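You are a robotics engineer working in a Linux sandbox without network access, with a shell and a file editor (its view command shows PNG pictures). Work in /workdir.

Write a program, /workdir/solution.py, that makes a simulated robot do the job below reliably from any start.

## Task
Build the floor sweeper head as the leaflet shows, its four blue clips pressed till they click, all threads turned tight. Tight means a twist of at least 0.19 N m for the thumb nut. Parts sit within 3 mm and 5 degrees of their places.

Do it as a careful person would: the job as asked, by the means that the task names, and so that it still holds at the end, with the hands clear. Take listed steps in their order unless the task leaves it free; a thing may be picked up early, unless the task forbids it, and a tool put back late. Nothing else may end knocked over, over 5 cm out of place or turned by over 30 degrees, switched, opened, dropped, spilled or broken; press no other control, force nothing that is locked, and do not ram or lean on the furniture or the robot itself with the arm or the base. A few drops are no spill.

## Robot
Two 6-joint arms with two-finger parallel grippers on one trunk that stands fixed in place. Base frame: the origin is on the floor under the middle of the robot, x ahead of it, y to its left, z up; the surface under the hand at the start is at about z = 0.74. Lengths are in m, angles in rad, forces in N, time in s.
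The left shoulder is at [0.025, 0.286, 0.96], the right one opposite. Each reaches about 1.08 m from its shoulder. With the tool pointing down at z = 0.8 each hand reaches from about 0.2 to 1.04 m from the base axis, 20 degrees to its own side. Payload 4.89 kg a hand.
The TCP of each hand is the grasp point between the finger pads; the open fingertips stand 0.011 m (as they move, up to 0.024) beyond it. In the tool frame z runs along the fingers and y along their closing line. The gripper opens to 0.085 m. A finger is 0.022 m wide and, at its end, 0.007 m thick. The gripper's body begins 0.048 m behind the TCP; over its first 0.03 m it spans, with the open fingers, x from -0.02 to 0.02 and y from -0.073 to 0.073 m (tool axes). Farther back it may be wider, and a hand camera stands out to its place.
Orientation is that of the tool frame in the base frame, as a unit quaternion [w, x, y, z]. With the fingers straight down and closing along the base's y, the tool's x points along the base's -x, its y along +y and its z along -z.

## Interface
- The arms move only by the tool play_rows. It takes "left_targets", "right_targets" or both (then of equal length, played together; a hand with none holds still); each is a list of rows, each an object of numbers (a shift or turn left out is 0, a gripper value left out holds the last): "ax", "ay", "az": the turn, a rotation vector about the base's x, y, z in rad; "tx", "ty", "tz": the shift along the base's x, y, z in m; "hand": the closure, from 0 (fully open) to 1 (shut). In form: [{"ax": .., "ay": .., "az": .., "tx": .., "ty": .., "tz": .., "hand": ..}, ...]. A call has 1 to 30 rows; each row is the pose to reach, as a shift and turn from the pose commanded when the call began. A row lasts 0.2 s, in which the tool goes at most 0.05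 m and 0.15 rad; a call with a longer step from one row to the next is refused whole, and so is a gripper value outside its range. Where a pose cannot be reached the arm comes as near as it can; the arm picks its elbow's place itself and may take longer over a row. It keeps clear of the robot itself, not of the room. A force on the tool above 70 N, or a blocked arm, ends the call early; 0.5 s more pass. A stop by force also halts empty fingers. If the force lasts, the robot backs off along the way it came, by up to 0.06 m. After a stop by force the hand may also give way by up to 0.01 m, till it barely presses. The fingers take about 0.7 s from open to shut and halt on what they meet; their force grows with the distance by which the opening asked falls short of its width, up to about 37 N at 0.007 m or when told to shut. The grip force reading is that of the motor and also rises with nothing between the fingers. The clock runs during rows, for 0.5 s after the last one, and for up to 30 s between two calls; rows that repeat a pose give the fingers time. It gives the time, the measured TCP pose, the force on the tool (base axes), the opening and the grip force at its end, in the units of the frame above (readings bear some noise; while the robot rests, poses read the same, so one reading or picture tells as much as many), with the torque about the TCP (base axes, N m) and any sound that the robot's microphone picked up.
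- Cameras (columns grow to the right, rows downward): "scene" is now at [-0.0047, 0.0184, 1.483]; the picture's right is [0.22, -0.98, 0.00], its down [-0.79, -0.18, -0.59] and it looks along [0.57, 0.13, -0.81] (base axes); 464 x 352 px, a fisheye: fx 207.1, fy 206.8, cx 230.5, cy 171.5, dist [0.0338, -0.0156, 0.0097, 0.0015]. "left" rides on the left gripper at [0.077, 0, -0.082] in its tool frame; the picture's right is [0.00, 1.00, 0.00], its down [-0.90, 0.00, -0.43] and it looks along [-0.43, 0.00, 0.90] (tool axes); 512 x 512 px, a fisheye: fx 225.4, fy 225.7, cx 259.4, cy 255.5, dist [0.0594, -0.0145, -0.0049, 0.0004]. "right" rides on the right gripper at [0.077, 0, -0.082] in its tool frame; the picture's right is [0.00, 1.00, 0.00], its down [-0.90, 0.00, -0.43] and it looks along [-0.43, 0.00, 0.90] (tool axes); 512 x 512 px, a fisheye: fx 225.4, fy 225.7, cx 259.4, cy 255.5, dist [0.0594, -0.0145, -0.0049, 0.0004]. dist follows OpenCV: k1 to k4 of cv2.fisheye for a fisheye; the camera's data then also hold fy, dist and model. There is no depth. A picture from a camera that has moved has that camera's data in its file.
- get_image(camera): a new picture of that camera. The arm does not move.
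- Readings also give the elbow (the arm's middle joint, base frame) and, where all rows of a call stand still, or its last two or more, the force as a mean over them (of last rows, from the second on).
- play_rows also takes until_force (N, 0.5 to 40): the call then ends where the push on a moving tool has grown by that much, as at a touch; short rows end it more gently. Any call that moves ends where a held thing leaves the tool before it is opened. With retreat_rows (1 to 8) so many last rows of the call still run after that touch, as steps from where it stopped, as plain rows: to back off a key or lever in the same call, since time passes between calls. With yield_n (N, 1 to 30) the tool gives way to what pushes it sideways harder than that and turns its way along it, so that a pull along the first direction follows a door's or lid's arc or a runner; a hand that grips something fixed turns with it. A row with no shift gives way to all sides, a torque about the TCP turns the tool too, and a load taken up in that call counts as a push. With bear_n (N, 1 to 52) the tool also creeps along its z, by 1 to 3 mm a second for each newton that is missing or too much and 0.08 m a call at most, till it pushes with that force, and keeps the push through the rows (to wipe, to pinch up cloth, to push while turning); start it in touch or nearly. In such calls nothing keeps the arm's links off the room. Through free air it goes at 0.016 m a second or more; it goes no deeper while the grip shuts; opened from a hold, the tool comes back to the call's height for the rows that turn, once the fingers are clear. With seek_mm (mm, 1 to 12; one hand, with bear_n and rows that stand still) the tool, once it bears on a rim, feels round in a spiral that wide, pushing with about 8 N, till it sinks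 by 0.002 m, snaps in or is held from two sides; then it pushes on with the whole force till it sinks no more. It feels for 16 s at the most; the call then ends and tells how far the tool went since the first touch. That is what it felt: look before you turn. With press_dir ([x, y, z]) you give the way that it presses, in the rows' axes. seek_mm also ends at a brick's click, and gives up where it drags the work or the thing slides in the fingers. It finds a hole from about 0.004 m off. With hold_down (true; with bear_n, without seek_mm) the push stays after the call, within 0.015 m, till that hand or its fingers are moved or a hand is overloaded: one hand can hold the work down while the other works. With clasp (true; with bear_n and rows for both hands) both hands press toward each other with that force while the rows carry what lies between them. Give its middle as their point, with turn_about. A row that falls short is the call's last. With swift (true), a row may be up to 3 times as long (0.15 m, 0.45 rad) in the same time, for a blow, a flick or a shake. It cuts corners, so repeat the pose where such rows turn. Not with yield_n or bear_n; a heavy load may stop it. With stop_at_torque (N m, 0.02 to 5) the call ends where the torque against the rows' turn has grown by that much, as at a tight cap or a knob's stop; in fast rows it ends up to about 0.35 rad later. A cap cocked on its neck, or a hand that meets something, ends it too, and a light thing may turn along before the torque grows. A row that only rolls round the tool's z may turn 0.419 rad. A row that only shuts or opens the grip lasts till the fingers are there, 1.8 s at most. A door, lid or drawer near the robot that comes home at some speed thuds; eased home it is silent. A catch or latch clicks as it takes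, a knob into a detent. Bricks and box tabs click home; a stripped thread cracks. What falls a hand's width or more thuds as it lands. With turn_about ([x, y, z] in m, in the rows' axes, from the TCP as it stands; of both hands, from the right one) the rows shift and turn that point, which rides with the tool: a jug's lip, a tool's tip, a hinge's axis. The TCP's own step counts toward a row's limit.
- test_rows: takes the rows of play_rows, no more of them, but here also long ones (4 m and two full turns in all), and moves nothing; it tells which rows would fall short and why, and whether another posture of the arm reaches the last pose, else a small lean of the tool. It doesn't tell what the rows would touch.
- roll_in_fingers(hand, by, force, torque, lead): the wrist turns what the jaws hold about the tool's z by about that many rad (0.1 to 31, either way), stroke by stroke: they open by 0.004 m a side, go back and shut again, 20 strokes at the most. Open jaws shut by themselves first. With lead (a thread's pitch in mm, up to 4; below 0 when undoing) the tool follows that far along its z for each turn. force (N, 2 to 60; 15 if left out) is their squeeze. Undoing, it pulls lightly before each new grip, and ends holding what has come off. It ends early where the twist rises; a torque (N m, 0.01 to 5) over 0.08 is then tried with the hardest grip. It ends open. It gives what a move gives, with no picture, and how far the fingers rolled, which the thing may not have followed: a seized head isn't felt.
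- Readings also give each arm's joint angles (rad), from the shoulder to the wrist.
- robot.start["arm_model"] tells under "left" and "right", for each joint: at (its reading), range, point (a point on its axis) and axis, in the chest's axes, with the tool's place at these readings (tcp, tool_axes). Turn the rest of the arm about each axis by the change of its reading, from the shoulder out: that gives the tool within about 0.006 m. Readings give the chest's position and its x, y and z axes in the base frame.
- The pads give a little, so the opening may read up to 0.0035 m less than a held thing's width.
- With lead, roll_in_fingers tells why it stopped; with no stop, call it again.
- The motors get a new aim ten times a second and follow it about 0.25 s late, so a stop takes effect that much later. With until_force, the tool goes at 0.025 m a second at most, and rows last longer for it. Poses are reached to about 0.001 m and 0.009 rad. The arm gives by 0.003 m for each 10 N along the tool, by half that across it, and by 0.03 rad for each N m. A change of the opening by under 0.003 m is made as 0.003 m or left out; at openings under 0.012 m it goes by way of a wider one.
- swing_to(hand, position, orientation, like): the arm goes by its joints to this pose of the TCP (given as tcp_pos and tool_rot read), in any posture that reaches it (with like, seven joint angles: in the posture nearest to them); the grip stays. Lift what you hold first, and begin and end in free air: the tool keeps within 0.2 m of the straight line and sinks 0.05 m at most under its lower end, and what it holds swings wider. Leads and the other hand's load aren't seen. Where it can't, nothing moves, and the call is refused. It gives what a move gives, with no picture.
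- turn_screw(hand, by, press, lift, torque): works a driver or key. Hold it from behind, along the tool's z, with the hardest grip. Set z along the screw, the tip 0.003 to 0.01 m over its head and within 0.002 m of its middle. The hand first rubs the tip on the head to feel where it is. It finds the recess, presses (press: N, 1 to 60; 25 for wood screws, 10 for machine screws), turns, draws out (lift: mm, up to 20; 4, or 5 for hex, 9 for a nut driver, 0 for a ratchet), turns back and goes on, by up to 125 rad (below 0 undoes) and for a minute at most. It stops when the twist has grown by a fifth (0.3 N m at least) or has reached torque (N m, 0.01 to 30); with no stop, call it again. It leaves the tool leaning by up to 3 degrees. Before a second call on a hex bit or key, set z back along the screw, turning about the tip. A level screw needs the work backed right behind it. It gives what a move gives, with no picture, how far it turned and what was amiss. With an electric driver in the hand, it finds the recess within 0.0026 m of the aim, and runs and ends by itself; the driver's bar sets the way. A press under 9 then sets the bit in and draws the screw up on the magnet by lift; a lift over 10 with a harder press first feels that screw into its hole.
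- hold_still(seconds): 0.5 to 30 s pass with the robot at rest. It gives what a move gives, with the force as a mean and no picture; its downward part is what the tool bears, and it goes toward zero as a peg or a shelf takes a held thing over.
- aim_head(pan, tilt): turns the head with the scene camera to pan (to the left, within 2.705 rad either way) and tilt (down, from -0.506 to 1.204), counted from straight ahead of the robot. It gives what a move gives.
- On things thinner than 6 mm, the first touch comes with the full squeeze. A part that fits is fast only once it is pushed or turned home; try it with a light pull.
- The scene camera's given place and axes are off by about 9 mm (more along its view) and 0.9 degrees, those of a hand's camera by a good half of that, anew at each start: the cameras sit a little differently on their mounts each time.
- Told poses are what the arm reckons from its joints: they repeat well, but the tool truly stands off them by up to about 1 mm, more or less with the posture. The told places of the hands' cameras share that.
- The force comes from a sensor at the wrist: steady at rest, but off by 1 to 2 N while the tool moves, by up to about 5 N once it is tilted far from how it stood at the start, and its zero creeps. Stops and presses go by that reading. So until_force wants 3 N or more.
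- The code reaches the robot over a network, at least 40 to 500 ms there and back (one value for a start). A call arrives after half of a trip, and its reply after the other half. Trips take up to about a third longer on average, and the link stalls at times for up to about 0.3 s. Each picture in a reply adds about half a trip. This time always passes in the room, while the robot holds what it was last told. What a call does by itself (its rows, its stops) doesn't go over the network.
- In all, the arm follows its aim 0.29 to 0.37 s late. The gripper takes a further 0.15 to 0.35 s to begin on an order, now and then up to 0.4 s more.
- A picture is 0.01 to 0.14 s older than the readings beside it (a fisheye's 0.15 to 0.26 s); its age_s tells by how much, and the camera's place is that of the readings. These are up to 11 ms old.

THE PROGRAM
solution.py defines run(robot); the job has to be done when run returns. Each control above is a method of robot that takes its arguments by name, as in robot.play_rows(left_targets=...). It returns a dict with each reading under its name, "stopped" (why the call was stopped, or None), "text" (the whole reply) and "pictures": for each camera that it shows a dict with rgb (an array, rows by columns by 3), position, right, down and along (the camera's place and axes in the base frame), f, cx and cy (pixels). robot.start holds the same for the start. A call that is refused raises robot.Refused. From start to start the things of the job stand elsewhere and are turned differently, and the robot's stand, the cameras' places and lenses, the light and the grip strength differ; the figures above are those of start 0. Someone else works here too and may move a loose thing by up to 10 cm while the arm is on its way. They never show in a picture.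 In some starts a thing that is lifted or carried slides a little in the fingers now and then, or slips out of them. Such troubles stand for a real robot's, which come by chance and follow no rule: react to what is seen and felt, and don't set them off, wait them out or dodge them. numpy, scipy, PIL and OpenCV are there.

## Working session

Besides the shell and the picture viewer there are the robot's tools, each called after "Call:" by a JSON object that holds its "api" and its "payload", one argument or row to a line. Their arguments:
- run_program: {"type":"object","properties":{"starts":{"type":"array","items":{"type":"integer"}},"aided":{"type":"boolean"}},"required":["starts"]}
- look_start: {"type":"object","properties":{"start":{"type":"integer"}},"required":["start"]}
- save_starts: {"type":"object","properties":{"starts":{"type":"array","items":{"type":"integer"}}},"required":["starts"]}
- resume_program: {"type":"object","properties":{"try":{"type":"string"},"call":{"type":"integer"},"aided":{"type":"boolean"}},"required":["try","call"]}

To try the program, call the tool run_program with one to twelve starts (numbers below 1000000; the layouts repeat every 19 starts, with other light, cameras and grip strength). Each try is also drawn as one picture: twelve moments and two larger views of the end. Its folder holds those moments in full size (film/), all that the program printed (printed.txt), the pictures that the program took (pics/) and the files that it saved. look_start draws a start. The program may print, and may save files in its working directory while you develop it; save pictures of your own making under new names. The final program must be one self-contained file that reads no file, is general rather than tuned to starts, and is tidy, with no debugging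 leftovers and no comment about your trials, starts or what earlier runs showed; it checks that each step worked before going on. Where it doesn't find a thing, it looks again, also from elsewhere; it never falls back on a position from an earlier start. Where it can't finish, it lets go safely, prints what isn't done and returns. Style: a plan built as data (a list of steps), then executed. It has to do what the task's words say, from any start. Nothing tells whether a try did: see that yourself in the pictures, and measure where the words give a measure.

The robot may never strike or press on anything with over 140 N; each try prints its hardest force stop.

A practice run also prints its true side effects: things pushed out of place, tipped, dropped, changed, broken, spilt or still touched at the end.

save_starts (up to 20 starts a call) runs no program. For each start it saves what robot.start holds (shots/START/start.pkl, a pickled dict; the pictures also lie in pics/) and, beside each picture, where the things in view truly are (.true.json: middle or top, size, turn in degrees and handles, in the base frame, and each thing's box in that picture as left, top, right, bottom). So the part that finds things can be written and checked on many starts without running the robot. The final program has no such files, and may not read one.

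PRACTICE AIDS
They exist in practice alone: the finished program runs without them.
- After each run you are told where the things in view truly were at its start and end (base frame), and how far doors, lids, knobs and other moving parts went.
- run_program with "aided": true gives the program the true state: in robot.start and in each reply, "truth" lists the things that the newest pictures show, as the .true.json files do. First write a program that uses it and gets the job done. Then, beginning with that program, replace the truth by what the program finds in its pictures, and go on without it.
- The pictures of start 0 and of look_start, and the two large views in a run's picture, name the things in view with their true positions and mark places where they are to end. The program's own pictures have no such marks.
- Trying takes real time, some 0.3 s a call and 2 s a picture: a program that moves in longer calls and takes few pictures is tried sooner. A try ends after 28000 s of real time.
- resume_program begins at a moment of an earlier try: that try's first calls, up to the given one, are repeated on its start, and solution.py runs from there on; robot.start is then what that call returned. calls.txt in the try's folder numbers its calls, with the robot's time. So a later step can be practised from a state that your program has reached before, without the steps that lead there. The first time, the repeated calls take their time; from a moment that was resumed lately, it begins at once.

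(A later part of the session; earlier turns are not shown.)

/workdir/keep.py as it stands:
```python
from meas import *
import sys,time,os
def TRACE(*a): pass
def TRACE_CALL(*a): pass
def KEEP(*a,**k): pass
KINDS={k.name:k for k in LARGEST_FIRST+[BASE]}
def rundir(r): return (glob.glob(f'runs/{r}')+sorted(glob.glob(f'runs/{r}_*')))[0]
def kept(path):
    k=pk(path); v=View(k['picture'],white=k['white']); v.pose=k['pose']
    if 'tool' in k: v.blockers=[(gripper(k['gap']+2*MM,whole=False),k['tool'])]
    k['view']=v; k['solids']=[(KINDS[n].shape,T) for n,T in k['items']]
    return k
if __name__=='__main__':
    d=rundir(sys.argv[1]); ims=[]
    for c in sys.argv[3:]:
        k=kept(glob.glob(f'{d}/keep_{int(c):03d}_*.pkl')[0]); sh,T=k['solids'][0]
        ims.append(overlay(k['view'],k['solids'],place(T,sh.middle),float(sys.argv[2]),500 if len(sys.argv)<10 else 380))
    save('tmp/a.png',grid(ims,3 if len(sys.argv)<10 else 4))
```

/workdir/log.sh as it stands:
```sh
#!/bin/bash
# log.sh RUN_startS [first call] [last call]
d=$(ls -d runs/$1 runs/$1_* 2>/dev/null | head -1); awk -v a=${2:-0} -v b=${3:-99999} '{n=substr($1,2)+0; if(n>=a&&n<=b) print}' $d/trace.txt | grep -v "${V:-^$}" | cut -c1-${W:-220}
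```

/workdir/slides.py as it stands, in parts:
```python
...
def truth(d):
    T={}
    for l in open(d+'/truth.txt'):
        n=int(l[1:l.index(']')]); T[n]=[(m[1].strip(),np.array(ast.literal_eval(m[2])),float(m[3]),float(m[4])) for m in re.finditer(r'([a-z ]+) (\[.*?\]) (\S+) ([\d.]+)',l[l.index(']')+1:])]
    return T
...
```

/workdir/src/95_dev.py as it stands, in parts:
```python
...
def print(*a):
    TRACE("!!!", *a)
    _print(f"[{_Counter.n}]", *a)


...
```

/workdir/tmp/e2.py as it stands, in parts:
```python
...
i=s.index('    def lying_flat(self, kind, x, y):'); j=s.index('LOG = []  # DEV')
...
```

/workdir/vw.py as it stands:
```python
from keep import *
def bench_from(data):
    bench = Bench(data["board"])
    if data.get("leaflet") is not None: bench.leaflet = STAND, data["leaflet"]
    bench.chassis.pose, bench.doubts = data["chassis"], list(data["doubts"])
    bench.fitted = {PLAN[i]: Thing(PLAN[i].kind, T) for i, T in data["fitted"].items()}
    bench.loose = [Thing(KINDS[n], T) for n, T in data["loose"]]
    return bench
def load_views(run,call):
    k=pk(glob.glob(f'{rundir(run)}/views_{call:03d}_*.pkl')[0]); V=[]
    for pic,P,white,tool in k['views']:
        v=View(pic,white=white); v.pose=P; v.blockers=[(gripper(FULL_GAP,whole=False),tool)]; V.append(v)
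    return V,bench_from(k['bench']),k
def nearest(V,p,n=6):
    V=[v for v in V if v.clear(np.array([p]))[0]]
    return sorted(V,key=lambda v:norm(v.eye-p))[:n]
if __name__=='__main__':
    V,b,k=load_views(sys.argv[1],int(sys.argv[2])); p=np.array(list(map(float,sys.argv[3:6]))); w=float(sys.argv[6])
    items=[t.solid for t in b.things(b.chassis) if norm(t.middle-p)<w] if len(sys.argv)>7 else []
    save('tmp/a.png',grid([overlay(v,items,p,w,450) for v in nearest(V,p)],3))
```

View /workdir/tmp/a.png

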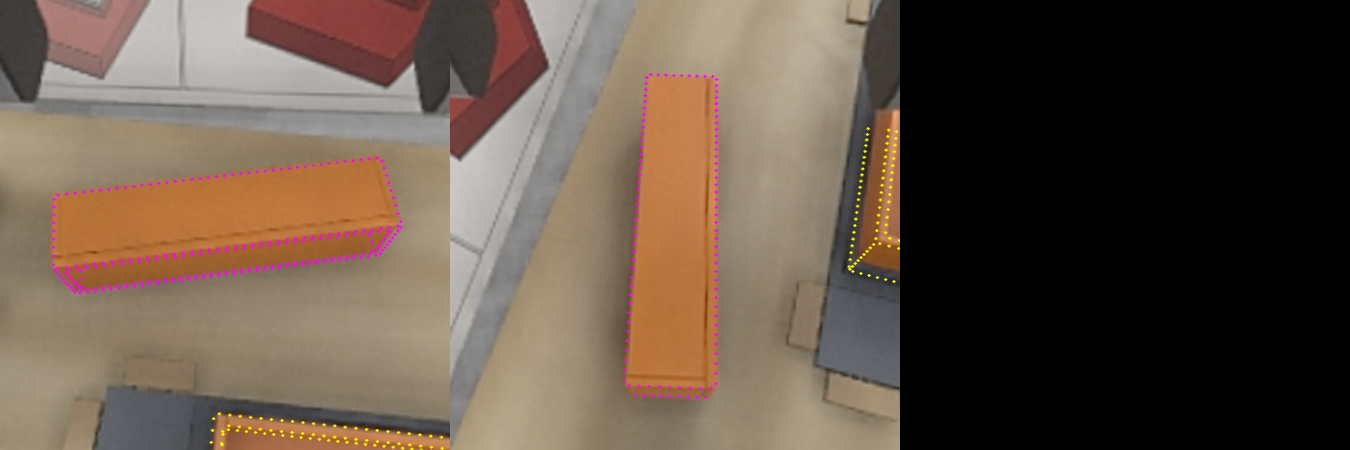

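```bash
cd /workdir && for a in "016_start65 425 520" "016_start66 410 540" "016_start68 435 600" "016_start70 360 500"; do echo "#### $a"; V="   chassis\|colour\|== step\|measure\|leaflet\|found \[" W=190 ./log.sh $a; done
```

```text
#### 016_start65 425 520
[429] inspect dust box moved 0.4 0.2 -0.0 tilt 0 (0.85, 0.53, [(196, 0.53, 2), (110, 0.62, 0), (110, 0.62, -2)])
[429] move left dust box cost -0.3 grasp 0.0029 0.1 0 at 745.6 134.3 751.0 0.0 0.0 -180.0   
[433] DROP dust box hand ends at -36.9 0.8 98.9 0.1 0.4 179.7
[433] !!! dust box at x -78.85, y 0 mm on the chassis: dropped on purpose.
[439] look for dust box at 612.6 108.5 750.0 found ('636.7 110.8 799.6', 107, (0.57, 0.69, [(159, 0.69, 0), (159, 0.69, -2), (128, 0.45, 0)]))
[439]       TRUTH off 0.3 0.2 -0.6 tilt 163 mine 107
[443] inspect dust box moved 0.1 -0.1 0.0 tilt 107 (0.65, 0.63, [(134, 0.63, 0), (134, 0.63, -2), (131, 0.46, 0)])
[443]       TRUTH off 0.2 0.3 -0.6 tilt 163 mine 107
[443] move left dust box cost 9.3 grasp 0.028 1.3 17 at 623.4 111.3 803.6 1.9 106.9 -1.9   handover
[450] sight -0.4 0.0 0.7 0.0 -0.5 0.1 0.77 98
[450]       TRUTH off -0.1 0.7 0.3 tilt 133 mine 47
[453] handover 0.5 0.6 0.2 -0.0 -0.3 -0.1 0.52 139
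[453]       TRUTH off -0.5 0.1 0.1 tilt 133 mine 47
[455] !!! dust box at x -78.85, y 0 mm on the chassis: the right hand met something on the way to the dust box.
[460] sight 1.0 -0.7 -0.2 -0.1 -0.1 -0.2 0.74 90
[460]       TRUTH off 0.2 0.4 0.9 tilt 180 mine 90
[505] inspect dust box moved 0.7 -0.2 -1.0 tilt 89 (0.82, 0.64, [(116, 0.64, 0), (115, 0.64, -2), (114, 0.52, 0)])
[505]       TRUTH off -0.1 0.3 0.7 tilt 180 mine 89
[505] move left dust box cost 7.4 grasp 0.028 1.3 1 at 487.1 303.7 763.0 0.2 88.7 0.4   handover
[511] sight -1.1 0.5 -0.6 0.0 0.4 0.5 0.71 98
[511]       TRUTH off -0.2 0.2 -0.5 tilt 135 mine 47
[514] handover 0.5 0.1 -0.6 0.7 0.7 -0.5 0.5 170
[514]       TRUTH off -0.7 0.2 1.2 tilt 135 mine 48
[516] !!! dust box at x -78.85, y 0 mm on the chassis: the right hand met something on the way to the dust box.
#### 016_start66 410 540
[412] handover 1.1 1.1 -1.4 0.4 -0.2 -0.2 0.77 144
[419] DROP dust box hand ends at -99.3 -57.1 144.5 5.6 21.0 -21.7
[419] !!! dust box at x -78.85, y 0 mm on the chassis: dropped on purpose.
[426] look for dust box at 496.5 104.5 750.0 found ('491.8 -27.9 767.0', 85, (0.48, 0.71, [(156, 0.71, 0), (156, 0.71, -2), (132, 0.47, 0)]))
[426]       TRUTH off -0.8 0.9 2.0 tilt 169 mine 85
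[430] inspect dust box moved -0.7 1.1 2.2 tilt 85 (0.81, 0.73, [(206, 0.73, 0), (165, 0.62, 0), (164, 0.74, -2)])
[430]       TRUTH off -0.1 -0.2 -0.1 tilt 169 mine 85
[430] move right dust box cost 7.8 grasp 0.028 1.3 5 at 483.1 -15.4 767.8 45.8 73.6 -37.4   handover
[437] sight -0.9 0.3 -0.3 -0.0 -0.2 0.2 0.72 98
[437]       TRUTH off 0.5 -0.5 -0.0 tilt 132 mine 45
[440] handover 0.1 -0.5 -0.3 -0.7 0.5 0.3 0.43 214
[440]       TRUTH off 0.3 -0.2 0.4 tilt 132 mine 46
[442] !!! dust box at x -78.85, y 0 mm on the chassis: the left hand met something on the way to the dust box.
[447] sight 0.4 -0.1 0.9 0.0 -0.1 -0.1 0.76 98
[447]       TRUTH off 0.1 -0.8 0.9 tilt 179 mine 90
[492] inspect dust box moved 0.4 -0.3 -0.7 tilt 88 (0.84, 0.61, [(108, 0.61, 0), (108, 0.61, -2), (102, 0.48, 0)])
[492]       TRUTH off 0.1 -0.2 0.2 tilt 180 mine 88
[492] move right dust box cost 7.4 grasp 0.028 1.3 2 at 554.0 -133.6 763.3 45.7 79.2 -47.7   handover
[497] sight -0.7 0.1 0.0 0.0 -0.5 0.1 0.71 98
[497]       TRUTH off -0.1 -0.7 -0.3 tilt 136 mine 46
[500] handover -0.3 -0.1 -0.8 -0.6 0.5 0.6 0.41 215
[500]       TRUTH off 0.2 -0.7 0.6 tilt 136 mine 46
[502] !!! dust box at x -78.85, y 0 mm on the chassis: the left hand met something on the way to the dust box.
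[507] sight -0.1 0.1 0.6 0.0 -0.3 -0.0 0.72 98
[507]       TRUTH off -0.5 -0.7 0.7 tilt 179 mine 90
[514] inspect dust box moved -0.2 -0.8 0.4 tilt 177 (0.85, 0.63, [(115, 0.63, 0), (115, 0.63, -2), (109, 0.5, 0)])
[514] move right dust box cost 8.1 grasp 0.028 1.0 3 at 770.6 -176.0 777.8 -0.3 177.4 0.6   handover
[520] sight -0.4 0.1 0.4 0.0 -0.5 0.2 0.61 98
[523] handover 0.1 -0.5 -0.6 -0.3 -0.1 0.6 0.49 227
[530]    reply: None {'heard': 'thud'}
[530] DROP dust box hand ends at 48.0 -81.7 138.5 -14.4 -33.2 -37.3
[530] !!! dust box at x -78.85, y 0 mm on the chassis: dropped on purpose.
[537] look for dust box at 665.1 -37.1 750.0 found ('670.3 -18.0 767.0', 87, (0.76, 0.6, [(193, 0.6, 0), (147, 0.69, 0), (146, 0.69, -2)]))
[537]       TRUTH off -0.3 -1.0 0.0 tilt 92 mine 87
#### 016_start68 435 600
[437] inspect dust box moved 1.8 1.5 0.2 tilt 1 (0.66, 0.62, [(254, 0.62, 2), (133, 0.7, -2), (132, 0.7, 0)])
[437] move right dust box cost -0.6 grasp 0.0029 0.0 1 at 437.8 -84.2 739.3 -0.0 -1.0 8.6   
[441]    reply: None {'heard': 'thud'}
[441] DROP dust box hand ends at -77.9 -0.7 96.0 -0.1 -0.2 0.1
[441] !!! dust box at x -78.85, y 0 mm on the chassis: dropped on purpose.
[448] look for dust box at 471.1 -19.3 750.0 found ('400.8 -27.6 754.1', 88, (0.65, 0.72, [(160, 0.72, 0), (149, 0.61, 0), (137, 0.71, -2)]))
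[456] inspect dust box moved 1.0 0.4 -1.4 tilt 91 (0.72, 0.63, [(153, 0.63, 0), (144, 0.75, 0), (144, 0.74, -2)])
[456] move right dust box cost 7.7 grasp 0.028 1.3 1 at 415.2 -23.3 752.9 119.8 17.4 -117.4   handover
[461] sight 0.9 0.1 4.8 0.0 7.9 -0.0 0.21 102
[461]       TRUTH off -16.0 19.3 -23.9 tilt 44 mine 47
[464] handover -0.6 0.4 -0.4 -0.1 0.3 0.1 0.15 186
[464]       TRUTH off -15.5 18.8 -23.5 tilt 44 mine 47
[467] !!! dust box at x -78.85, y 0 mm on the chassis: the fingers did not close on the dust box as they should.
[472] sight -0.1 -0.1 0.2 -0.0 -0.0 -0.0 0.12 100
[472]       TRUTH off -16.0 -8.6 -29.8 tilt 88 mine 90
[481] inspect dust box moved -43.2 -24.8 -69.2 tilt 91 (0.84, 0.59, [(137, 0.59, 0), (126, 0.69, 0), (126, 0.69, -2)])
[485] inspect dust box moved 0.1 0.0 -0.7 tilt 91 (0.84, 0.57, [(132, 0.57, 0), (127, 0.68, 0), (127, 0.68, -2)])
[485] move left dust box cost 7.5 grasp 0.028 1.2000000000000002 1 at 614.9 217.1 763.9 -92.3 52.6 90.6   handover
[491] sight 1.3 -0.1 -1.3 -0.0 4.3 -0.1 0.2 98
[491]       TRUTH off -5.9 -36.6 -20.1 tilt 45 mine 46
[494] handover 0.2 0.7 0.1 -0.2 0.1 -0.0 0.08 218
[494]       TRUTH off -5.7 -35.6 -19.6 tilt 45 mine 46
[497] !!! dust box at x -78.85, y 0 mm on the chassis: the fingers did not close on the dust box as they should.
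[503] sight 0.2 0.3 -3.9 0.0 0.3 0.2 0.22 98
[503]       TRUTH off -0.6 24.4 -36.7 tilt 89 mine 90
[544] inspect dust box moved 0.6 1.1 -0.8 tilt 92 (0.85, 0.63, [(152, 0.63, 0), (147, 0.76, 0), (146, 0.75, -2)])
[544] move left dust box cost 7.4 grasp 0.028 1.2000000000000002 2 at 512.0 474.5 763.7 126.4 4.7 -122.5   handover
[550] sight -0.4 -0.0 -0.4 -0.0 -0.2 0.0 0.74 80
[553] handover 1.1 1.1 0.1 -0.2 0.3 -0.3 0.71 214
[555] !!! dust box at x -78.85, y 0 mm on the chassis: the right hand met something on the way to the dust box.
[561] sight 0.8 0.4 0.1 0.1 -0.2 0.1 0.69 90
[568] inspect dust box moved -0.8 -0.4 0.3 tilt 91 (0.86, 0.59, [(139, 0.59, 0), (134, 0.71, 0), (134, 0.71, -2)])
[568] move left dust box cost 7.5 grasp 0.028 1.2000000000000002 1 at 513.6 403.3 764.7 128.6 -0.4 -125.5   handover
[574] sight -1.6 -0.0 2.7 -0.0 -1.2 -0.0 0.69 82
[577] handover 1.2 0.8 -0.1 -2.2 -0.6 -0.6 0.63 214
[585] sight 0.6 -0.3 -0.3 -0.0 0.2 0.0 0.68 189
[586] !!! dust box at x -78.85, y 0 mm on the chassis: the dust box met something above its seat.
[590] sight -0.0 0.2 0.2 0.1 0.2 0.1 0.68 189
#### 016_start70 360 500
[361] inspect dust box moved 1.3 -0.0 -0.2 tilt 1 (0.85, 0.54, [(204, 0.54, 2), (107, 0.61, 0), (107, 0.61, -2)])
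[361] move left dust box cost -0.4 grasp 0.0029 0.0 1 at 746.9 135.2 750.6 -0.1 -1.2 0.1   
[365] DROP dust box hand ends at -79.8 0.9 95.8 0.1 -0.1 0.0
[365] !!! dust box at x -78.85, y 0 mm on the chassis: dropped on purpose.
[371] look for dust box at 570.2 106.9 750.0 found ('623.3 101.7 797.1', 35, (0.63, 0.54, [(176, 0.54, 2), (136, 0.62, 0), (136, 0.62, -2)]))
[375] inspect dust box moved 0.0 -0.0 0.3 tilt 35 (0.71, 0.48, [(153, 0.48, 2), (130, 0.61, 0), (127, 0.6, -2)])
[375] move left dust box cost 2.3 grasp 0.0029 0.0 35 at 615.3 101.6 785.9 -0.0 35.0 -0.1   
[381] DROP dust box hand ends at -11.7 -6.8 138.8 1.2 13.9 -0.7
[381] !!! dust box at x -78.85, y 0 mm on the chassis: dropped on purpose.
[386] look for dust box at 615.3 101.6 750.0 found ('623.7 97.2 796.0', 44, (0.67, 0.48, [(143, 0.48, 2), (135, 0.62, 0), (135, 0.62, -2)]))
[391] inspect dust box moved -0.8 0.2 1.3 tilt 40 (0.73, 0.51, [(170, 0.51, 2), (149, 0.67, 0), (148, 0.67, -2)])
[391] move right dust box cost 4.2 grasp 0.0029 0.6000000000000001 40 at 614.0 97.3 786.5 -0.2 39.8 -0.3   
[391] !!! dust box at x -78.85, y 0 mm on the chassis: there is no free way for the right hand.
[396] inspect dust box moved 0.8 0.1 -1.8 tilt 136 (0.55, 0.6, [(127, 0.6, 0), (127, 0.6, -2), (114, 0.42, 2)])
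[396]       TRUTH off -0.8 -1.4 0.5 tilt 40 mine 136
[396] move left dust box cost 32.3 grasp 0.03959287288872811 3.9322679116826493 0 at 614.0 97.4 805.5 0.1 135.9 0.1 aside SNATCH 
[403] sight 0.2 0.2 2.8 0.0 -7.9 -0.0 0.17 97
[403]       TRUTH off -12.6 -0.2 6.9 tilt 0 mine 135
[410]       TRUTH off 7.1 -2.1 0.2 tilt 0 mine 3
[410]       TRUTH off 5.2 -0.4 0.8 tilt 0 mine 11
[410]       TRUTH off 2.2 -1.1 -0.3 tilt 0 mine 0
[414] inspect dust box moved -11.9 0.5 -0.1 tilt 0 (0.79, 0.59, [(239, 0.59, 2), (140, 0.66, 0), (119, 0.53, 0)])
[414] move left dust box cost -0.6 grasp 0.0029 0.0 0 at 488.6 335.5 750.4 -0.0 -0.0 0.3   
[420] sight -0.7 0.2 -0.3 0.0 0.0 0.1 0.61 171
[422] sight 0.4 -0.0 0.2 -0.0 -0.1 -0.1 0.62 173
[424]    height 0.6 -0.2 8.9 0.0 -0.2 0.1 [0.7, 0.4, 1.4]
[425]    height 0.5 -0.2 8.8 0.0 -0.2 0.1 [-1.3, 1.5, 10.3]
[426]    height 5.4 -0.9 0.0 -0.1 -1.1 0.2 [-0.2, 0.1, 1.3]
[432]       TRUTH off 3.8 -0.8 -1.7 tilt 0 mine 6
[436]       TRUTH off 6.5 -1.4 -0.0 tilt 0 mine 3
[436]       TRUTH off 4.6 -0.4 0.3 tilt 0 mine 9
[436]       TRUTH off 2.7 -1.1 -0.5 tilt 0 mine 0
[436]       TRUTH off 3.3 -1.0 -1.2 tilt 0 mine 5
[436] !!! The dust box at x -78.85, y 0 mm on the chassis seems to have left its seat.
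[441] inspect dust box moved -0.8 -0.1 0.3 tilt 1 (0.56, 0.73, [(269, 0.73, 2), (143, 0.85, 0), (143, 0.85, -2)])
[441] move right dust box cost 0.0 grasp 0.0029 0.1 1 at 505.6 94.7 755.2 -1.6 -0.4 -179.9   
[447] sight -0.4 0.4 -0.1 0.1 0.1 0.1 0.71 180
[449] sight -0.2 0.0 -0.6 0.1 -0.0 -0.0 0.73 177
[451]    height 0.4 -0.3 10.4 -0.0 0.3 -0.2 [-0.7, -0.4, 1.1]
[452]    height 0.5 -0.3 10.3 -0.0 0.3 -0.2 [-2.6, -2.6, 11.3]
[453]    height 3.7 1.1 1.5 0.3 -0.7 -0.3 [-0.4, -1.2, 0.9]
[459]       TRUTH off 3.9 -1.1 -1.5 tilt 0 mine 3
[463] !!! The roller comb at x 53.3, y 0 mm on the chassis seems to have left its seat.
[463]       TRUTH off 2.8 -1.9 -0.2 tilt 0 mine 1
[463]       TRUTH off 1.7 -1.4 -1.9 tilt 0 mine 5
[463]       TRUTH off 3.9 -1.0 -1.5 tilt 0 mine 5
[467] inspect dust box moved 2.2 -1.1 1.0 tilt 1 (0.56, 0.68, [(261, 0.68, 2), (129, 0.83, 0), (129, 0.83, -2)])
[467] move right dust box cost 20.3 grasp 0.0029 0.0 1 at 661.9 94.1 755.2 -2.2 -0.4 -179.9 aside  
[473] sight 0.2 0.2 -0.1 -0.0 -0.4 -0.1 0.7 181
[480] inspect roller comb moved -0.7 -0.5 -0.1 tilt 0 (1.09, 0.65, [(185, 0.65, 2), (53, 0.29, -2)])
[480] move right roller comb cost 9.3 grasp 0.008 4.0 10 at 637.3 94.1 755.2 -0.0 0.0 -0.1   
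[486] sight -0.0 0.5 0.0 -0.0 0.0 0.1 0.54 92
[488] sight 0.0 -0.0 -0.0 0.0 0.0 -0.2 0.65 91
[490]    height 0.6 0.1 10.7 0.1 -0.1 0.2 [0.9, -1.8, 0.3]
[491]    height 0.9 0.3 10.5 0.2 -0.0 0.4 [-1.9, -4.3, 11.4]
[492]    height 2.2 -0.7 1.0 -0.7 -1.1 -0.4 [0.6, -1.3, 1.1]
```

```bash
cd /workdir && ./py keep.py 016_start68 0.25 461 464 472 491 494 503 && cp tmp/a.png tmp/b.png; grep -o "^\[[0-9]*\]\|[a-z ]*chassis \[[^]]*\] [-0-9]* [0-9]*" runs/016_start68/truth.txt | paste -sd' ' | sed 's/\[\([0-9]*\)\] \[/[/g' | tr '[' '\n' | head -0; python3 - <<'E'
import re
for run in ('016_start68','016_start70'):
    last=None
    for l in open(f'/workdir/runs/{run}/truth.txt'):
        m=re.search(r'chassis (\[[^]]*\] \S+ [^;\s]+)',l)
        if m and m.group(1)!=last:
            last=m.group(1); print(run,l.split()[0],last)
E
```

```text
(no output)
```

View /workdir/tmp/b.png

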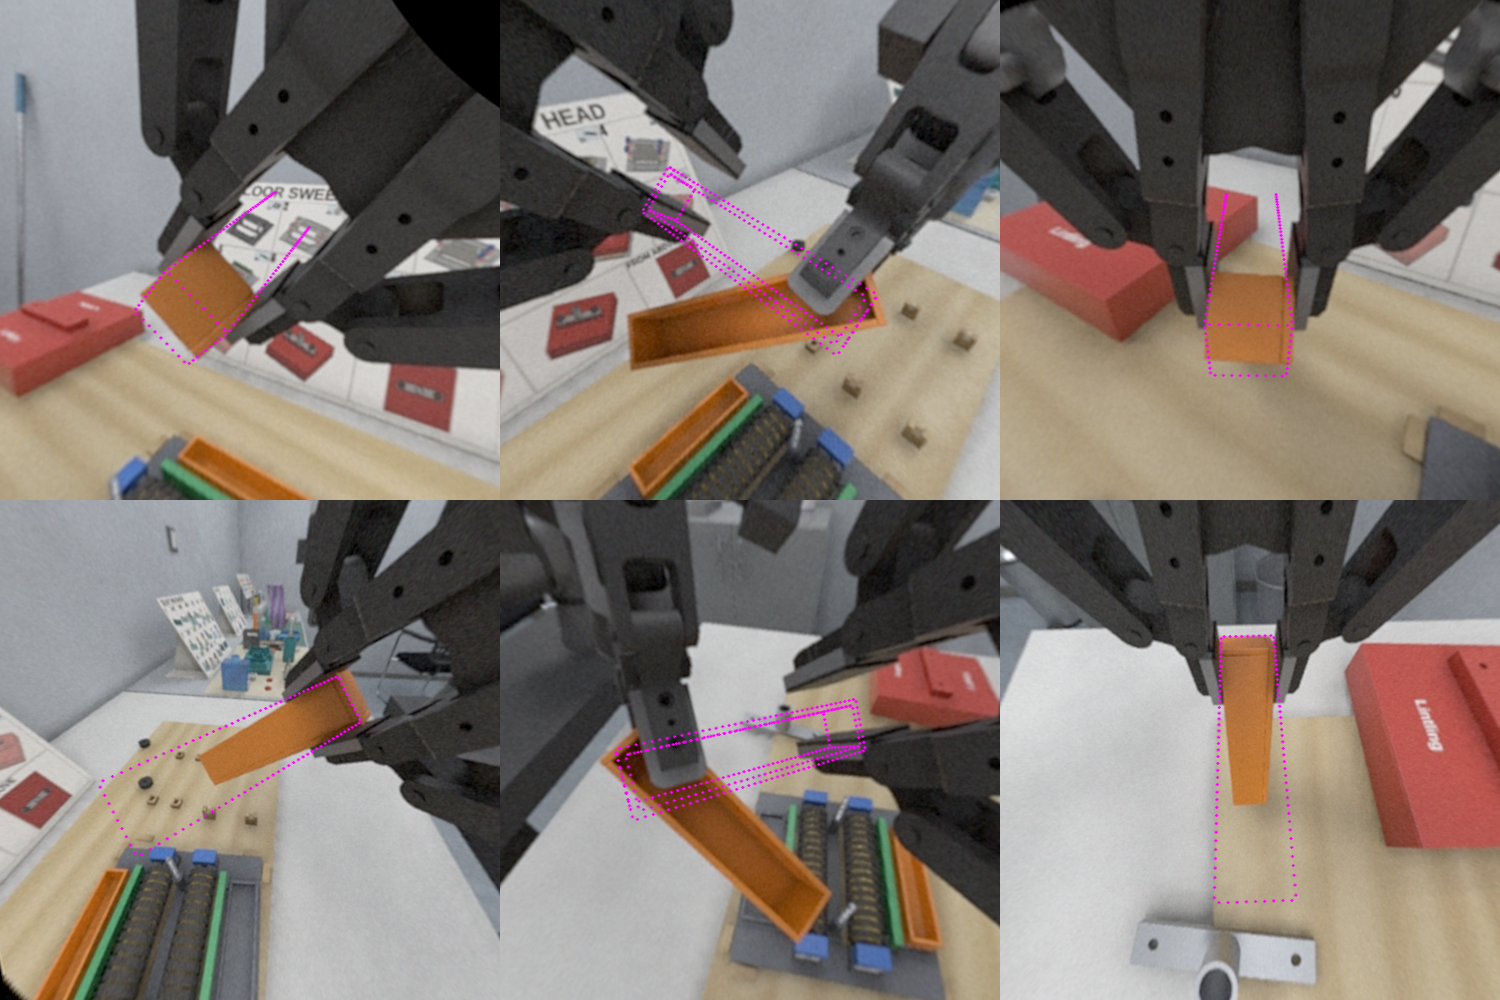

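```bash
cd /workdir && head -c 900 runs/016_start68/truth.txt; echo; V="colour\|== step\|measure\|leaflet\|found \[\|TRUTH" W=150 ./log.sh 016_start68 420 600 | grep "chassis \|DROP\|move\|!!!" | cut -c1-150; echo; V="colour\|== step\|measure\|leaflet\|found \[\|TRUTH" W=150 ./log.sh 016_start70 350 560 | grep "   chassis \|DROP\|move \|!!!"
```

```text
[3] bearing block [0.49, 0.474, 0.763] 71.0 0; bearing block [0.542, 0.443, 0.763] 80.0 0; bearing block [0.49, 0.396, 0.763] -93.0 0; bearing block [0.66, 0.193, 0.763] 152.0 0; brush roller [0.506, -0.191, 0.77] -90.0 11; roller comb [0.574, -0.402, 0.753] -43.0 97; dust box [0.478, 0.228, 0.764] 168.0 0; brush roller [0.576, -0.191, 0.77] -90.0 11; roller comb [0.617, -0.204, 0.765] 82.0 0; dust box [0.746, -0.071, 0.764] -90.0 0; sweeper hood [0.721, 0.447, 0.777] 89.0 3; pole bracket [0.476, 0.279, 0.774] 173.0 0; bearing clip [0.477, -0.301, 0.758] 78.0 0; bearing clip [0.619, -0.309, 0.758] -98.0 0; bearing clip [0.491, -0.362, 0.758] -27.0 0; bearing clip [0.783, -0.204, 0.758] 71.0 0
[5] bearing block [0.542, 0.443, 0.763] 80.0 0; bearing block [0.49, 0.396, 0.763] -93.0 0; bearing block [0.66, 0.193, 0.763] 152.0 0; brush roller [0.506, -0.191, 0.77] -90.0 11; roller comb [0.57
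[422] DROP dust box hand ends at -36.6 -29.1 133.6 -17.4 2.1 32.3
[422] !!! dust box at x -78.85, y 0 mm on the chassis: dropped on purpose.
[432]    chassis 0.3 -0.8 0.0 -0.0 0.0 0.1 0.45 1178
[437] inspect dust box moved 1.8 1.5 0.2 tilt 1 (0.66, 0.62, [(254, 0.62, 2), (133, 0.7, -2), (132, 0.7, 0)])
[437] move right dust box cost -0.6 grasp 0.0029 0.0 1 at 437.8 -84.2 739.3 -0.0 -1.0 8.6   
[441] DROP dust box hand ends at -77.9 -0.7 96.0 -0.1 -0.2 0.1
[441] !!! dust box at x -78.85, y 0 mm on the chassis: dropped on purpose.
[452]    chassis 1.2 -0.0 0.1 -0.0 -0.0 -0.0 0.43 1152
[456] inspect dust box moved 1.0 0.4 -1.4 tilt 91 (0.72, 0.63, [(153, 0.63, 0), (144, 0.75, 0), (144, 0.74, -2)])
[456] move right dust box cost 7.7 grasp 0.028 1.3 1 at 415.2 -23.3 752.9 119.8 17.4 -117.4   handover
[467] !!! dust box at x -78.85, y 0 mm on the chassis: the fingers did not close on the dust box as they should.
[481] inspect dust box moved -43.2 -24.8 -69.2 tilt 91 (0.84, 0.59, [(137, 0.59, 0), (126, 0.69, 0), (126, 0.69, -2)])
[485] inspect dust box moved 0.1 0.0 -0.7 tilt 91 (0.84, 0.57, [(132, 0.57, 0), (127, 0.68, 0), (127, 0.68, -2)])
[485] move left dust box cost 7.5 grasp 0.028 1.2000000000000002 1 at 614.9 217.1 763.9 -92.3 52.6 90.6   handover
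[497] !!! dust box at x -78.85, y 0 mm on the chassis: the fingers did not close on the dust box as they should.
[544] inspect dust box moved 0.6 1.1 -0.8 tilt 92 (0.85, 0.63, [(152, 0.63, 0), (147, 0.76, 0), (146, 0.75, -2)])
[544] move left dust box cost 7.4 grasp 0.028 1.2000000000000002 2 at 512.0 474.5 763.7 126.4 4.7 -122.5   handover
[555] !!! dust box at x -78.85, y 0 mm on the chassis: the right hand met something on the way to the dust box.
[568] inspect dust box moved -0.8 -0.4 0.3 tilt 91 (0.86, 0.59, [(139, 0.59, 0), (134, 0.71, 0), (134, 0.71, -2)])
[568] move left dust box cost 7.5 grasp 0.028 1.2000000000000002 1 at 513.6 403.3 764.7 128.6 -0.4 -125.5   handover
[585]    chassis 1.8 1.4 0.1 -0.0 0.0 0.1 0.17 406
[586] !!! dust box at x -78.85, y 0 mm on the chassis: the dust box met something above its seat.

[352]    chassis -0.8 -0.6 0.6 0.0 0.1 -0.3 0.48 1154
[356]    chassis -0.5 -0.1 0.5 0.0 0.0 -0.2 0.5 1200
[361] move left dust box cost -0.4 grasp 0.0029 0.0 1 at 746.9 135.2 750.6 -0.1 -1.2 0.1   
[365] DROP dust box hand ends at -79.8 0.9 95.8 0.1 -0.1 0.0
[365] !!! dust box at x -78.85, y 0 mm on the chassis: dropped on purpose.
[375] move left dust box cost 2.3 grasp 0.0029 0.0 35 at 615.3 101.6 785.9 -0.0 35.0 -0.1   
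[381] DROP dust box hand ends at -11.7 -6.8 138.8 1.2 13.9 -0.7
[381] !!! dust box at x -78.85, y 0 mm on the chassis: dropped on purpose.
[391] move right dust box cost 4.2 grasp 0.0029 0.6000000000000001 40 at 614.0 97.3 786.5 -0.2 39.8 -0.3   
[391] !!! dust box at x -78.85, y 0 mm on the chassis: there is no free way for the right hand.
[396] move left dust box cost 32.3 grasp 0.03959287288872811 3.9322679116826493 0 at 614.0 97.4 805.5 0.1 135.9 0.1 aside SNATCH 
[410]    chassis -0.7 -1.0 0.1 0.0 0.0 0.1 0.17 1173
[414] move left dust box cost -0.6 grasp 0.0029 0.0 0 at 488.6 335.5 750.4 -0.0 -0.0 0.3   
[420]    chassis -0.0 -0.3 -0.0 -0.0 0.0 -0.2 0.22 484
[422]    chassis -0.2 -1.0 -0.0 0.0 -0.0 0.0 0.24 343
[432]    chassis -0.3 -0.5 0.2 -0.0 0.0 -0.0 0.18 920
[436]    chassis -0.1 -1.0 -0.1 -0.0 0.0 -0.1 0.2 841
[436] !!! The dust box at x -78.85, y 0 mm on the chassis seems to have left its seat.
[441] move right dust box cost 0.0 grasp 0.0029 0.1 1 at 505.6 94.7 755.2 -1.6 -0.4 -179.9   
[447]    chassis 0.0 -0.7 0.0 0.0 0.0 0.0 0.32 622
[449]    chassis 0.2 -0.2 0.1 -0.0 0.0 0.1 0.36 331
[459]    chassis 1.3 -0.4 0.2 0.1 0.0 -0.3 0.28 938
[463]    chassis 0.7 -0.4 0.2 -0.0 -0.0 0.1 0.25 946
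[463] !!! The roller comb at x 53.3, y 0 mm on the chassis seems to have left its seat.
[467] move right dust box cost 20.3 grasp 0.0029 0.0 1 at 661.9 94.1 755.2 -2.2 -0.4 -179.9 aside  
[480] move right roller comb cost 9.3 grasp 0.008 4.0 10 at 637.3 94.1 755.2 -0.0 0.0 -0.1   
[486]    chassis 0.4 -1.0 -0.1 0.0 -0.0 0.1 0.39 501
[488]    chassis 0.5 -0.9 -0.1 0.0 -0.0 0.0 0.34 442
[498]    chassis -0.1 -0.9 0.2 -0.0 0.0 -0.1 0.31 1246
[503] move right dust box cost -1.1 grasp 0.0029 0.0 0 at 561.3 -145.2 750.8 -0.0 0.0 90.3   
[508]    chassis 2.4 -1.1 0.2 0.0 0.0 -0.2 0.47 541
[510]    chassis 2.6 -0.7 0.4 -0.0 -0.0 -0.1 0.47 339
[518]    chassis 3.0 -1.0 0.4 0.0 0.1 -0.3 0.42 933
[522]    chassis 3.0 -0.7 0.1 -0.0 -0.0 -0.2 0.41 912
[527] move left hood cost -2.2 grasp 0.032 0.0 0 at 716.3 473.2 750.2 0.0 0.0 108.4   
[531] DROP hood hand ends at 95.3 162.5 95.6 -0.2 -0.0 50.6
[531] !!! hood at x 0, y 0 mm on the chassis: dropped on purpose.
[541]    chassis 3.6 -0.8 0.0 -0.0 -0.0 -0.2 0.35 857
[545] move left hood cost -1.9 grasp 0.032 0.0 3 at 701.5 344.0 754.9 -1.6 2.6 75.9   
[550] DROP hood hand ends at 4.0 -0.7 95.5 -0.2 -0.1 -0.3
[550] !!! hood at x 0, y 0 mm on the chassis: dropped on purpose.
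[560] move left hood cost -1.4 grasp 0.032 0.0 4 at 622.4 146.5 794.8 -0.5 -3.5 18.6   
```

```bash
cd /workdir && python3 - <<'E'
import re
for run,pat in (('016_start68','bearing clip'),('016_start70','bearing clip')):
    last=None
    for l in open(f'/workdir/runs/{run}/truth.txt'):
        n=int(l.split()[0][1:-1])
        m=sorted(re.findall(pat+r' (\[[^]]*\])',l))
        if n>340 and len(m)==4 and m!=last:
            last=m; print(run,n,' '.join(m))
E
V="colour\|== step\|measure\|leaflet\|found \[\|TRUTH" W=250 ./log.sh 016_start70 384 412; sed -n '/^--- 397 /,/^--- 403 /p' runs/016_start70/replies.txt | grep -i "^---\|stopped\|left_force\|left_tcp\|left_finger" | cut -c1-200; ./py vw.py 016_start70 396 0.62 0.1 0.79 0.26 1
```

```text
016_start68 342 [0.555, -0.036, 0.782] [0.555, 0.124, 0.782] [0.609, -0.036, 0.782] [0.609, 0.124, 0.782]
016_start68 426 [0.554, -0.036, 0.782] [0.555, 0.124, 0.782] [0.609, -0.036, 0.782] [0.609, 0.124, 0.782]
016_start68 491 [0.542, 0.129, 0.785] [0.554, -0.031, 0.785] [0.596, 0.132, 0.785] [0.608, -0.027, 0.785]
016_start70 342 [0.554, 0.014, 0.782] [0.554, 0.174, 0.782] [0.607, 0.014, 0.782] [0.607, 0.174, 0.782]
016_start70 403 [0.558, 0.014, 0.782] [0.558, 0.174, 0.782] [0.612, 0.014, 0.782] [0.612, 0.174, 0.782]
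016_start70 473 [0.557, 0.014, 0.782] [0.558, 0.174, 0.782] [0.611, 0.014, 0.782] [0.612, 0.174, 0.782]
016_start70 496 [0.557, 0.014, 0.782] [0.557, 0.174, 0.782] [0.611, 0.014, 0.782] [0.611, 0.174, 0.782]
[386] look for dust box at 615.3 101.6 750.0 found ('623.7 97.2 796.0', 44, (0.67, 0.48, [(143, 0.48, 2), (135, 0.62, 0), (135, 0.62, -2)]))
[391] inspect dust box moved -0.8 0.2 1.3 tilt 40 (0.73, 0.51, [(170, 0.51, 2), (149, 0.67, 0), (148, 0.67, -2)])
[391] move right dust box cost 4.2 grasp 0.0029 0.6000000000000001 40 at 614.0 97.3 786.5 -0.2 39.8 -0.3   
[391] !!! dust box at x -78.85, y 0 mm on the chassis: there is no free way for the right hand.
[396] inspect dust box moved 0.8 0.1 -1.8 tilt 136 (0.55, 0.6, [(127, 0.6, 0), (127, 0.6, -2), (114, 0.42, 2)])
[396] move left dust box cost 32.3 grasp 0.03959287288872811 3.9322679116826493 0 at 614.0 97.4 805.5 0.1 135.9 0.1 aside SNATCH 
[403] sight 0.2 0.2 2.8 0.0 -7.9 -0.0 0.17 97
[410]    chassis -0.7 -1.0 0.1 0.0 0.0 0.1 0.17 1173
--- 397 play_rows {}
left_tcp_pos: [0.624, 0.098, 0.8667]
left_force: [0.4, -0.1, -0.5]
left_finger_gap: 0.0505
--- 398 play_rows {'until_force': 4.0}
left_tcp_pos: [0.624, 0.0971, 0.8179]
left_force: [0.2, 0.4, 0.2]
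left_finger_gap: 0.0505
--- 399 play_rows {}
left_tcp_pos: [0.624, 0.0974, 0.8175]
left_force: [-0.1, -0.3, 0.2]
left_finger_gap: 0.0029
--- 400 play_rows {'until_force': 6.0}
left_tcp_pos: [0.6239, 0.0974, 0.8526]
left_force: [0.1, 0.4, -0.6]
left_finger_gap: 0.0029
--- 401 play_rows {}
left_tcp_pos: [0.5492, 0.2802, 0.9602]
left_force: [0.3, -0.7, -0.5]
left_finger_gap: 0.0029
--- 402 play_rows {}
left_tcp_pos: [0.5007, 0.3341, 0.9509]
left_force: [0.7, -0.3, -0.2]
left_finger_gap: 0.0029
--- 403 get_image {'camera': 'left'}
```

View /workdir/tmp/a.png

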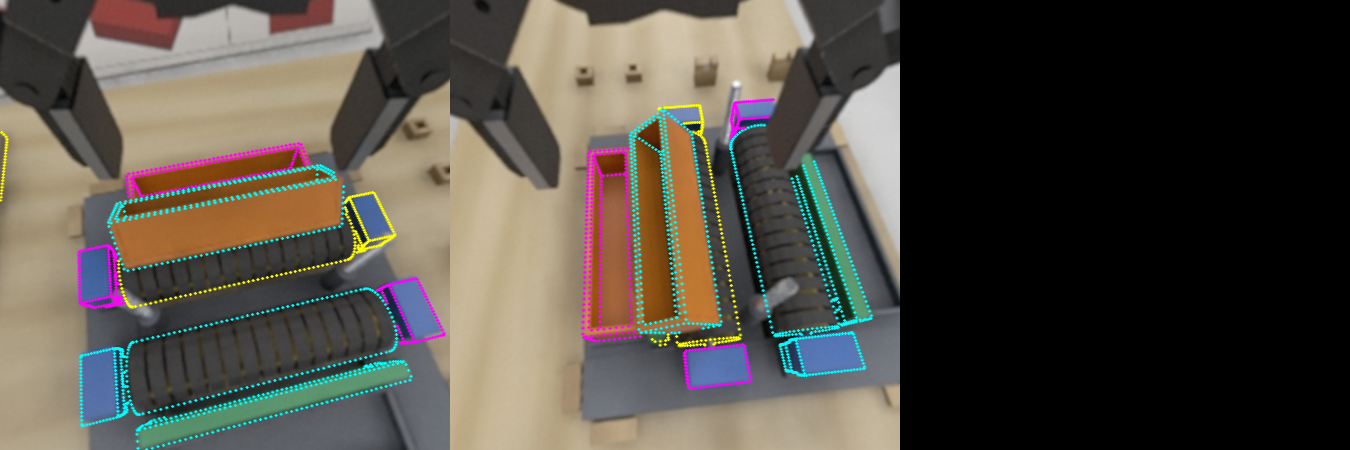

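```bash
cd /workdir && sed -n '/^--- 467 /,/^--- 478 /p' runs/016_start68/replies.txt | grep -i "^---\|stop\|right_force\|right_tcp\|heard" | cut -c1-160 | paste -sd' ' | sed 's/--- /\n/g'; grep "^\[4[6-8]" runs/016_start68/truth.txt | sed 's/; /\n/g' | grep "^\[\|box\|clip" | cut -c1-60 | paste -sd' ' | sed 's/ \[\([0-9]*\)\] /\n\1 /g' | cut -c1-420
python3 - <<'E'
import re,glob,collections,numpy as np
S=collections.defaultdict(list)
for f in sorted(glob.glob('/workdir/runs/01[2-6]_*/trace.txt')):
    kind=None
    for l in open(f):
        m=re.search(r'\] move \w+ (.*?) cost',l)
        if m: kind=m.group(1)+(' SNATCH' if 'SNATCH' in l else ' aside' if 'aside' in l else ' handover' if 'handover' in l else '')
        m=re.search(r'\] sight .* (\S+) (\d+)$',l.strip())
        if m: S[kind].append(float(m.group(1)))
for k,v in sorted(S.items(),key=lambda i:str(i[0])): print(k,len(v),np.sort(v)[:6],np.median(v))
E
```

```text
467 play_rows {} right_tcp_pos: [0.5741, -0.0105, 1.0082] right_force: [1.5, 0.3, -1.7] 
468 play_rows {} right_tcp_pos: [0.5741, -0.0105, 1.0082] right_force: [1.3, 0.5, -1.5] 
469 play_rows {'until_force': 10.0} right_tcp_pos: [0.5741, -0.0105, 1.0082] right_force: [1.0, 0.7, -1.1] 
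470 play_rows {} right_tcp_pos: [0.5741, -0.0103, 1.0082] right_force: [1.2, 1.1, -0.7] 
471 play_rows {} right_tcp_pos: [0.6142, 0.2323, 0.8795] right_force: [0.6, -0.6, -0.3] 
472 get_image {'camera': 'right'} 
473 play_rows {'until_force': 4.0} right_tcp_pos: [0.6142, 0.2326, 0.854] right_force: [0.4, -0.9, 1.3] stopped in row 2 (right hand): the force on the tool changed by as much as was asked; the commanded pose now lies on the row's line, as far along as the tool go 
474 play_rows {} right_tcp_pos: [0.6142, 0.2326, 0.854] right_force: [0.7, -0.7, -0.3] 
475 play_rows {} right_tcp_pos: [0.6144, 0.2327, 0.8853] right_force: [0.9, -0.4, -0.8] 
476 play_rows {} right_tcp_pos: [0.4195, -0.5, 0.9995] right_force: [0.2, 0.1, 0.0] 
477 play_rows {} right_tcp_pos: [0.4197, -0.4998, 0.9997] right_force: [0.7, -0.3, 0.1] 
478 play_rows {}
[46] bearing block [0.49, 0.474, 0.763] 71.0 0 dust box [0.478, 0.228, 0.764] 168.0 0 dust box [0.746, -0.071, 0.764] -90.0 0 bearing clip [0.477, -0.301, 0.758] 78.0 0 bearing clip [0.619, -0.309, 0.758] -98.0 0 bearing clip [0.491, -0.362, 0.758] -27.0 0 bearing clip [0.783, -0.204, 0.758] 71.0 0
48 bearing block [0.49, 0.474, 0.763] 71.0 0 dust box [0.478, 0.228, 0.764] 168.0 0 dust box [0.746, -0.071, 0.764] -90.0 0 bearing clip [0.477, -0.301, 0.758] 78.0 0 bearing clip [0.619, -0.309, 0.758] -98.0 0 bearing clip [0.491, -0.362, 0.758] -27.0 0 bearing clip [0.783, -0.204, 0.758] 71.0 0
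461 brush roller [0.609, 0.043, 0.769] -90.0 11 dust box [0.601, 0.027, 0.977] 40.0 44 dust box [0.66, 0.043, 0.768] -90.0 0 bearing clip [0.609, -0.036, 0.782] 91.0 0 bearing clip [0.555, 0.124, 0.782] -90.0 0 bearing clip [0.609, 0.124, 0.782] 90.0 0 bearing clip [0.554, -0.036, 0.782] 90.0 0
464 brush roller [0.609, 0.043, 0.769] -90.0 11 dust box [0.601, 0.027, 0.977] 40.0 44 dust box [0.66, 0.043, 0.768] -90.0 0 bearing clip [0.609, -0.036, 0.782] 91.0 0 bearing clip [0.555, 0.124, 0.782] -90.0 0 bearing clip [0.609, 0.124, 0.782] 90.0 0 bearing clip [0.554, -0.036, 0.782] 90.0 0
472 bearing block [0.609, -0.036, 0.767] -90.0 0 dust box [0.635, 0.245, 0.829] 31.0 88 dust box [0.66, 0.043, 0.768] -90.0 0 bearing clip [0.609, -0.036, 0.782] 91.0 0 bearing clip [0.555, 0.124, 0.782] -90.0 0 bearing clip [0.609, 0.124, 0.782] 90.0 0 bearing clip [0.554, -0.036, 0.782] 90.0 0
479 bearing block [0.609, -0.036, 0.767] -90.0 0 dust box [0.608, 0.23, 0.764] 31.0 90 dust box [0.66, 0.043, 0.768] -90.0 0 bearing clip [0.609, -0.036, 0.782] 91.0 0 bearing clip [0.555, 0.124, 0.782] -90.0 0 bearing clip [0.609, 0.124, 0.782] 90.0 0 bearing clip [0.554, -0.036, 0.782] 90.0 0
481 bearing block [0.609, -0.036, 0.767] -90.0 0 dust box [0.608, 0.23, 0.764] 31.0 90 dust box [0.66, 0.043, 0.768] -90.0 0 bearing clip [0.609, -0.036, 0.782] 91.0 0 bearing clip [0.555, 0.124, 0.782] -90.0 0 bearing clip [0.609, 0.124, 0.782] 90.0 0 bearing clip [0.554, -0.036, 0.782] 90.0 0
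483 bearing block [0.609, -0.036, 0.767] -90.0 0 dust box [0.608, 0.23, 0.764] 31.0 90 dust box [0.66, 0.043, 0.768] -90.0 0 bearing clip [0.609, -0.036, 0.782] 91.0 0 bearing clip [0.555, 0.124, 0.782] -90.0 0 bearing clip [0.609, 0.124, 0.782] 90.0 0 bearing clip [0.554, -0.036, 0.782] 90.0 0
485 bearing block [0.609, -0.036, 0.767] -90.0 0 dust box [0.608, 0.23, 0.764] 31.0 90 dust box [0.66, 0.043, 0.768] -90.0 0 bearing clip [0.609, -0.036, 0.782] 91.0 0 bearing clip [0.555, 0.124, 0.782] -90.0 0 bearing clip [0.609, 0.124, 0.782] 90.0 0 bearing clip [0.554, -0.036, 0.782] 90.0 0
bearing block 257 [0.2  0.25 0.26 0.29 0.3  0.3 ] 0.49
bearing block aside 8 [0.42 0.43 0.49 0.61 0.64 0.65] 0.625
bearing clip 238 [0.22 0.23 0.23 0.25 0.26 0.26] 0.36
bearing clip SNATCH 2 [0.35 0.41] 0.38
bearing clip aside 35 [0.27 0.3  0.37 0.38 0.38 0.41] 0.54
brush roller 120 [0.34 0.35 0.36 0.37 0.38 0.38] 0.49
brush roller aside 4 [0.45 0.57 0.67 0.73] 0.62
dust box 84 [0.51 0.56 0.56 0.57 0.57 0.57] 0.66
dust box SNATCH 1 [0.17] 0.17
dust box aside 2 [0.67 0.7 ] 0.685
dust box handover 29 [0.12 0.2  0.21 0.22 0.53 0.6 ] 0.69
hood 34 [0.63 0.64 0.64 0.65 0.66 0.66] 0.69
pole bracket 30 [0.47 0.48 0.5  0.5  0.51 0.51] 0.54
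pole bracket SNATCH 1 [0.53] 0.53
pole bracket handover 6 [0.5  0.51 0.57 0.63 0.63 0.72] 0.6
roller comb 76 [0.38 0.42 0.43 0.43 0.44 0.44] 0.6
roller comb SNATCH 3 [0.14 0.26 0.55] 0.26
roller comb aside 4 [0.63 0.66 0.67 0.7 ] 0.665
roller comb handover 70 [0.36 0.37 0.39 0.43 0.43 0.43] 0.53
thumb nut 60 [0.27 0.28 0.33 0.37 0.37 0.37] 0.445
thumb nut aside 16 [0.46 0.47 0.59 0.59 0.6  0.6 ] 0.65
```

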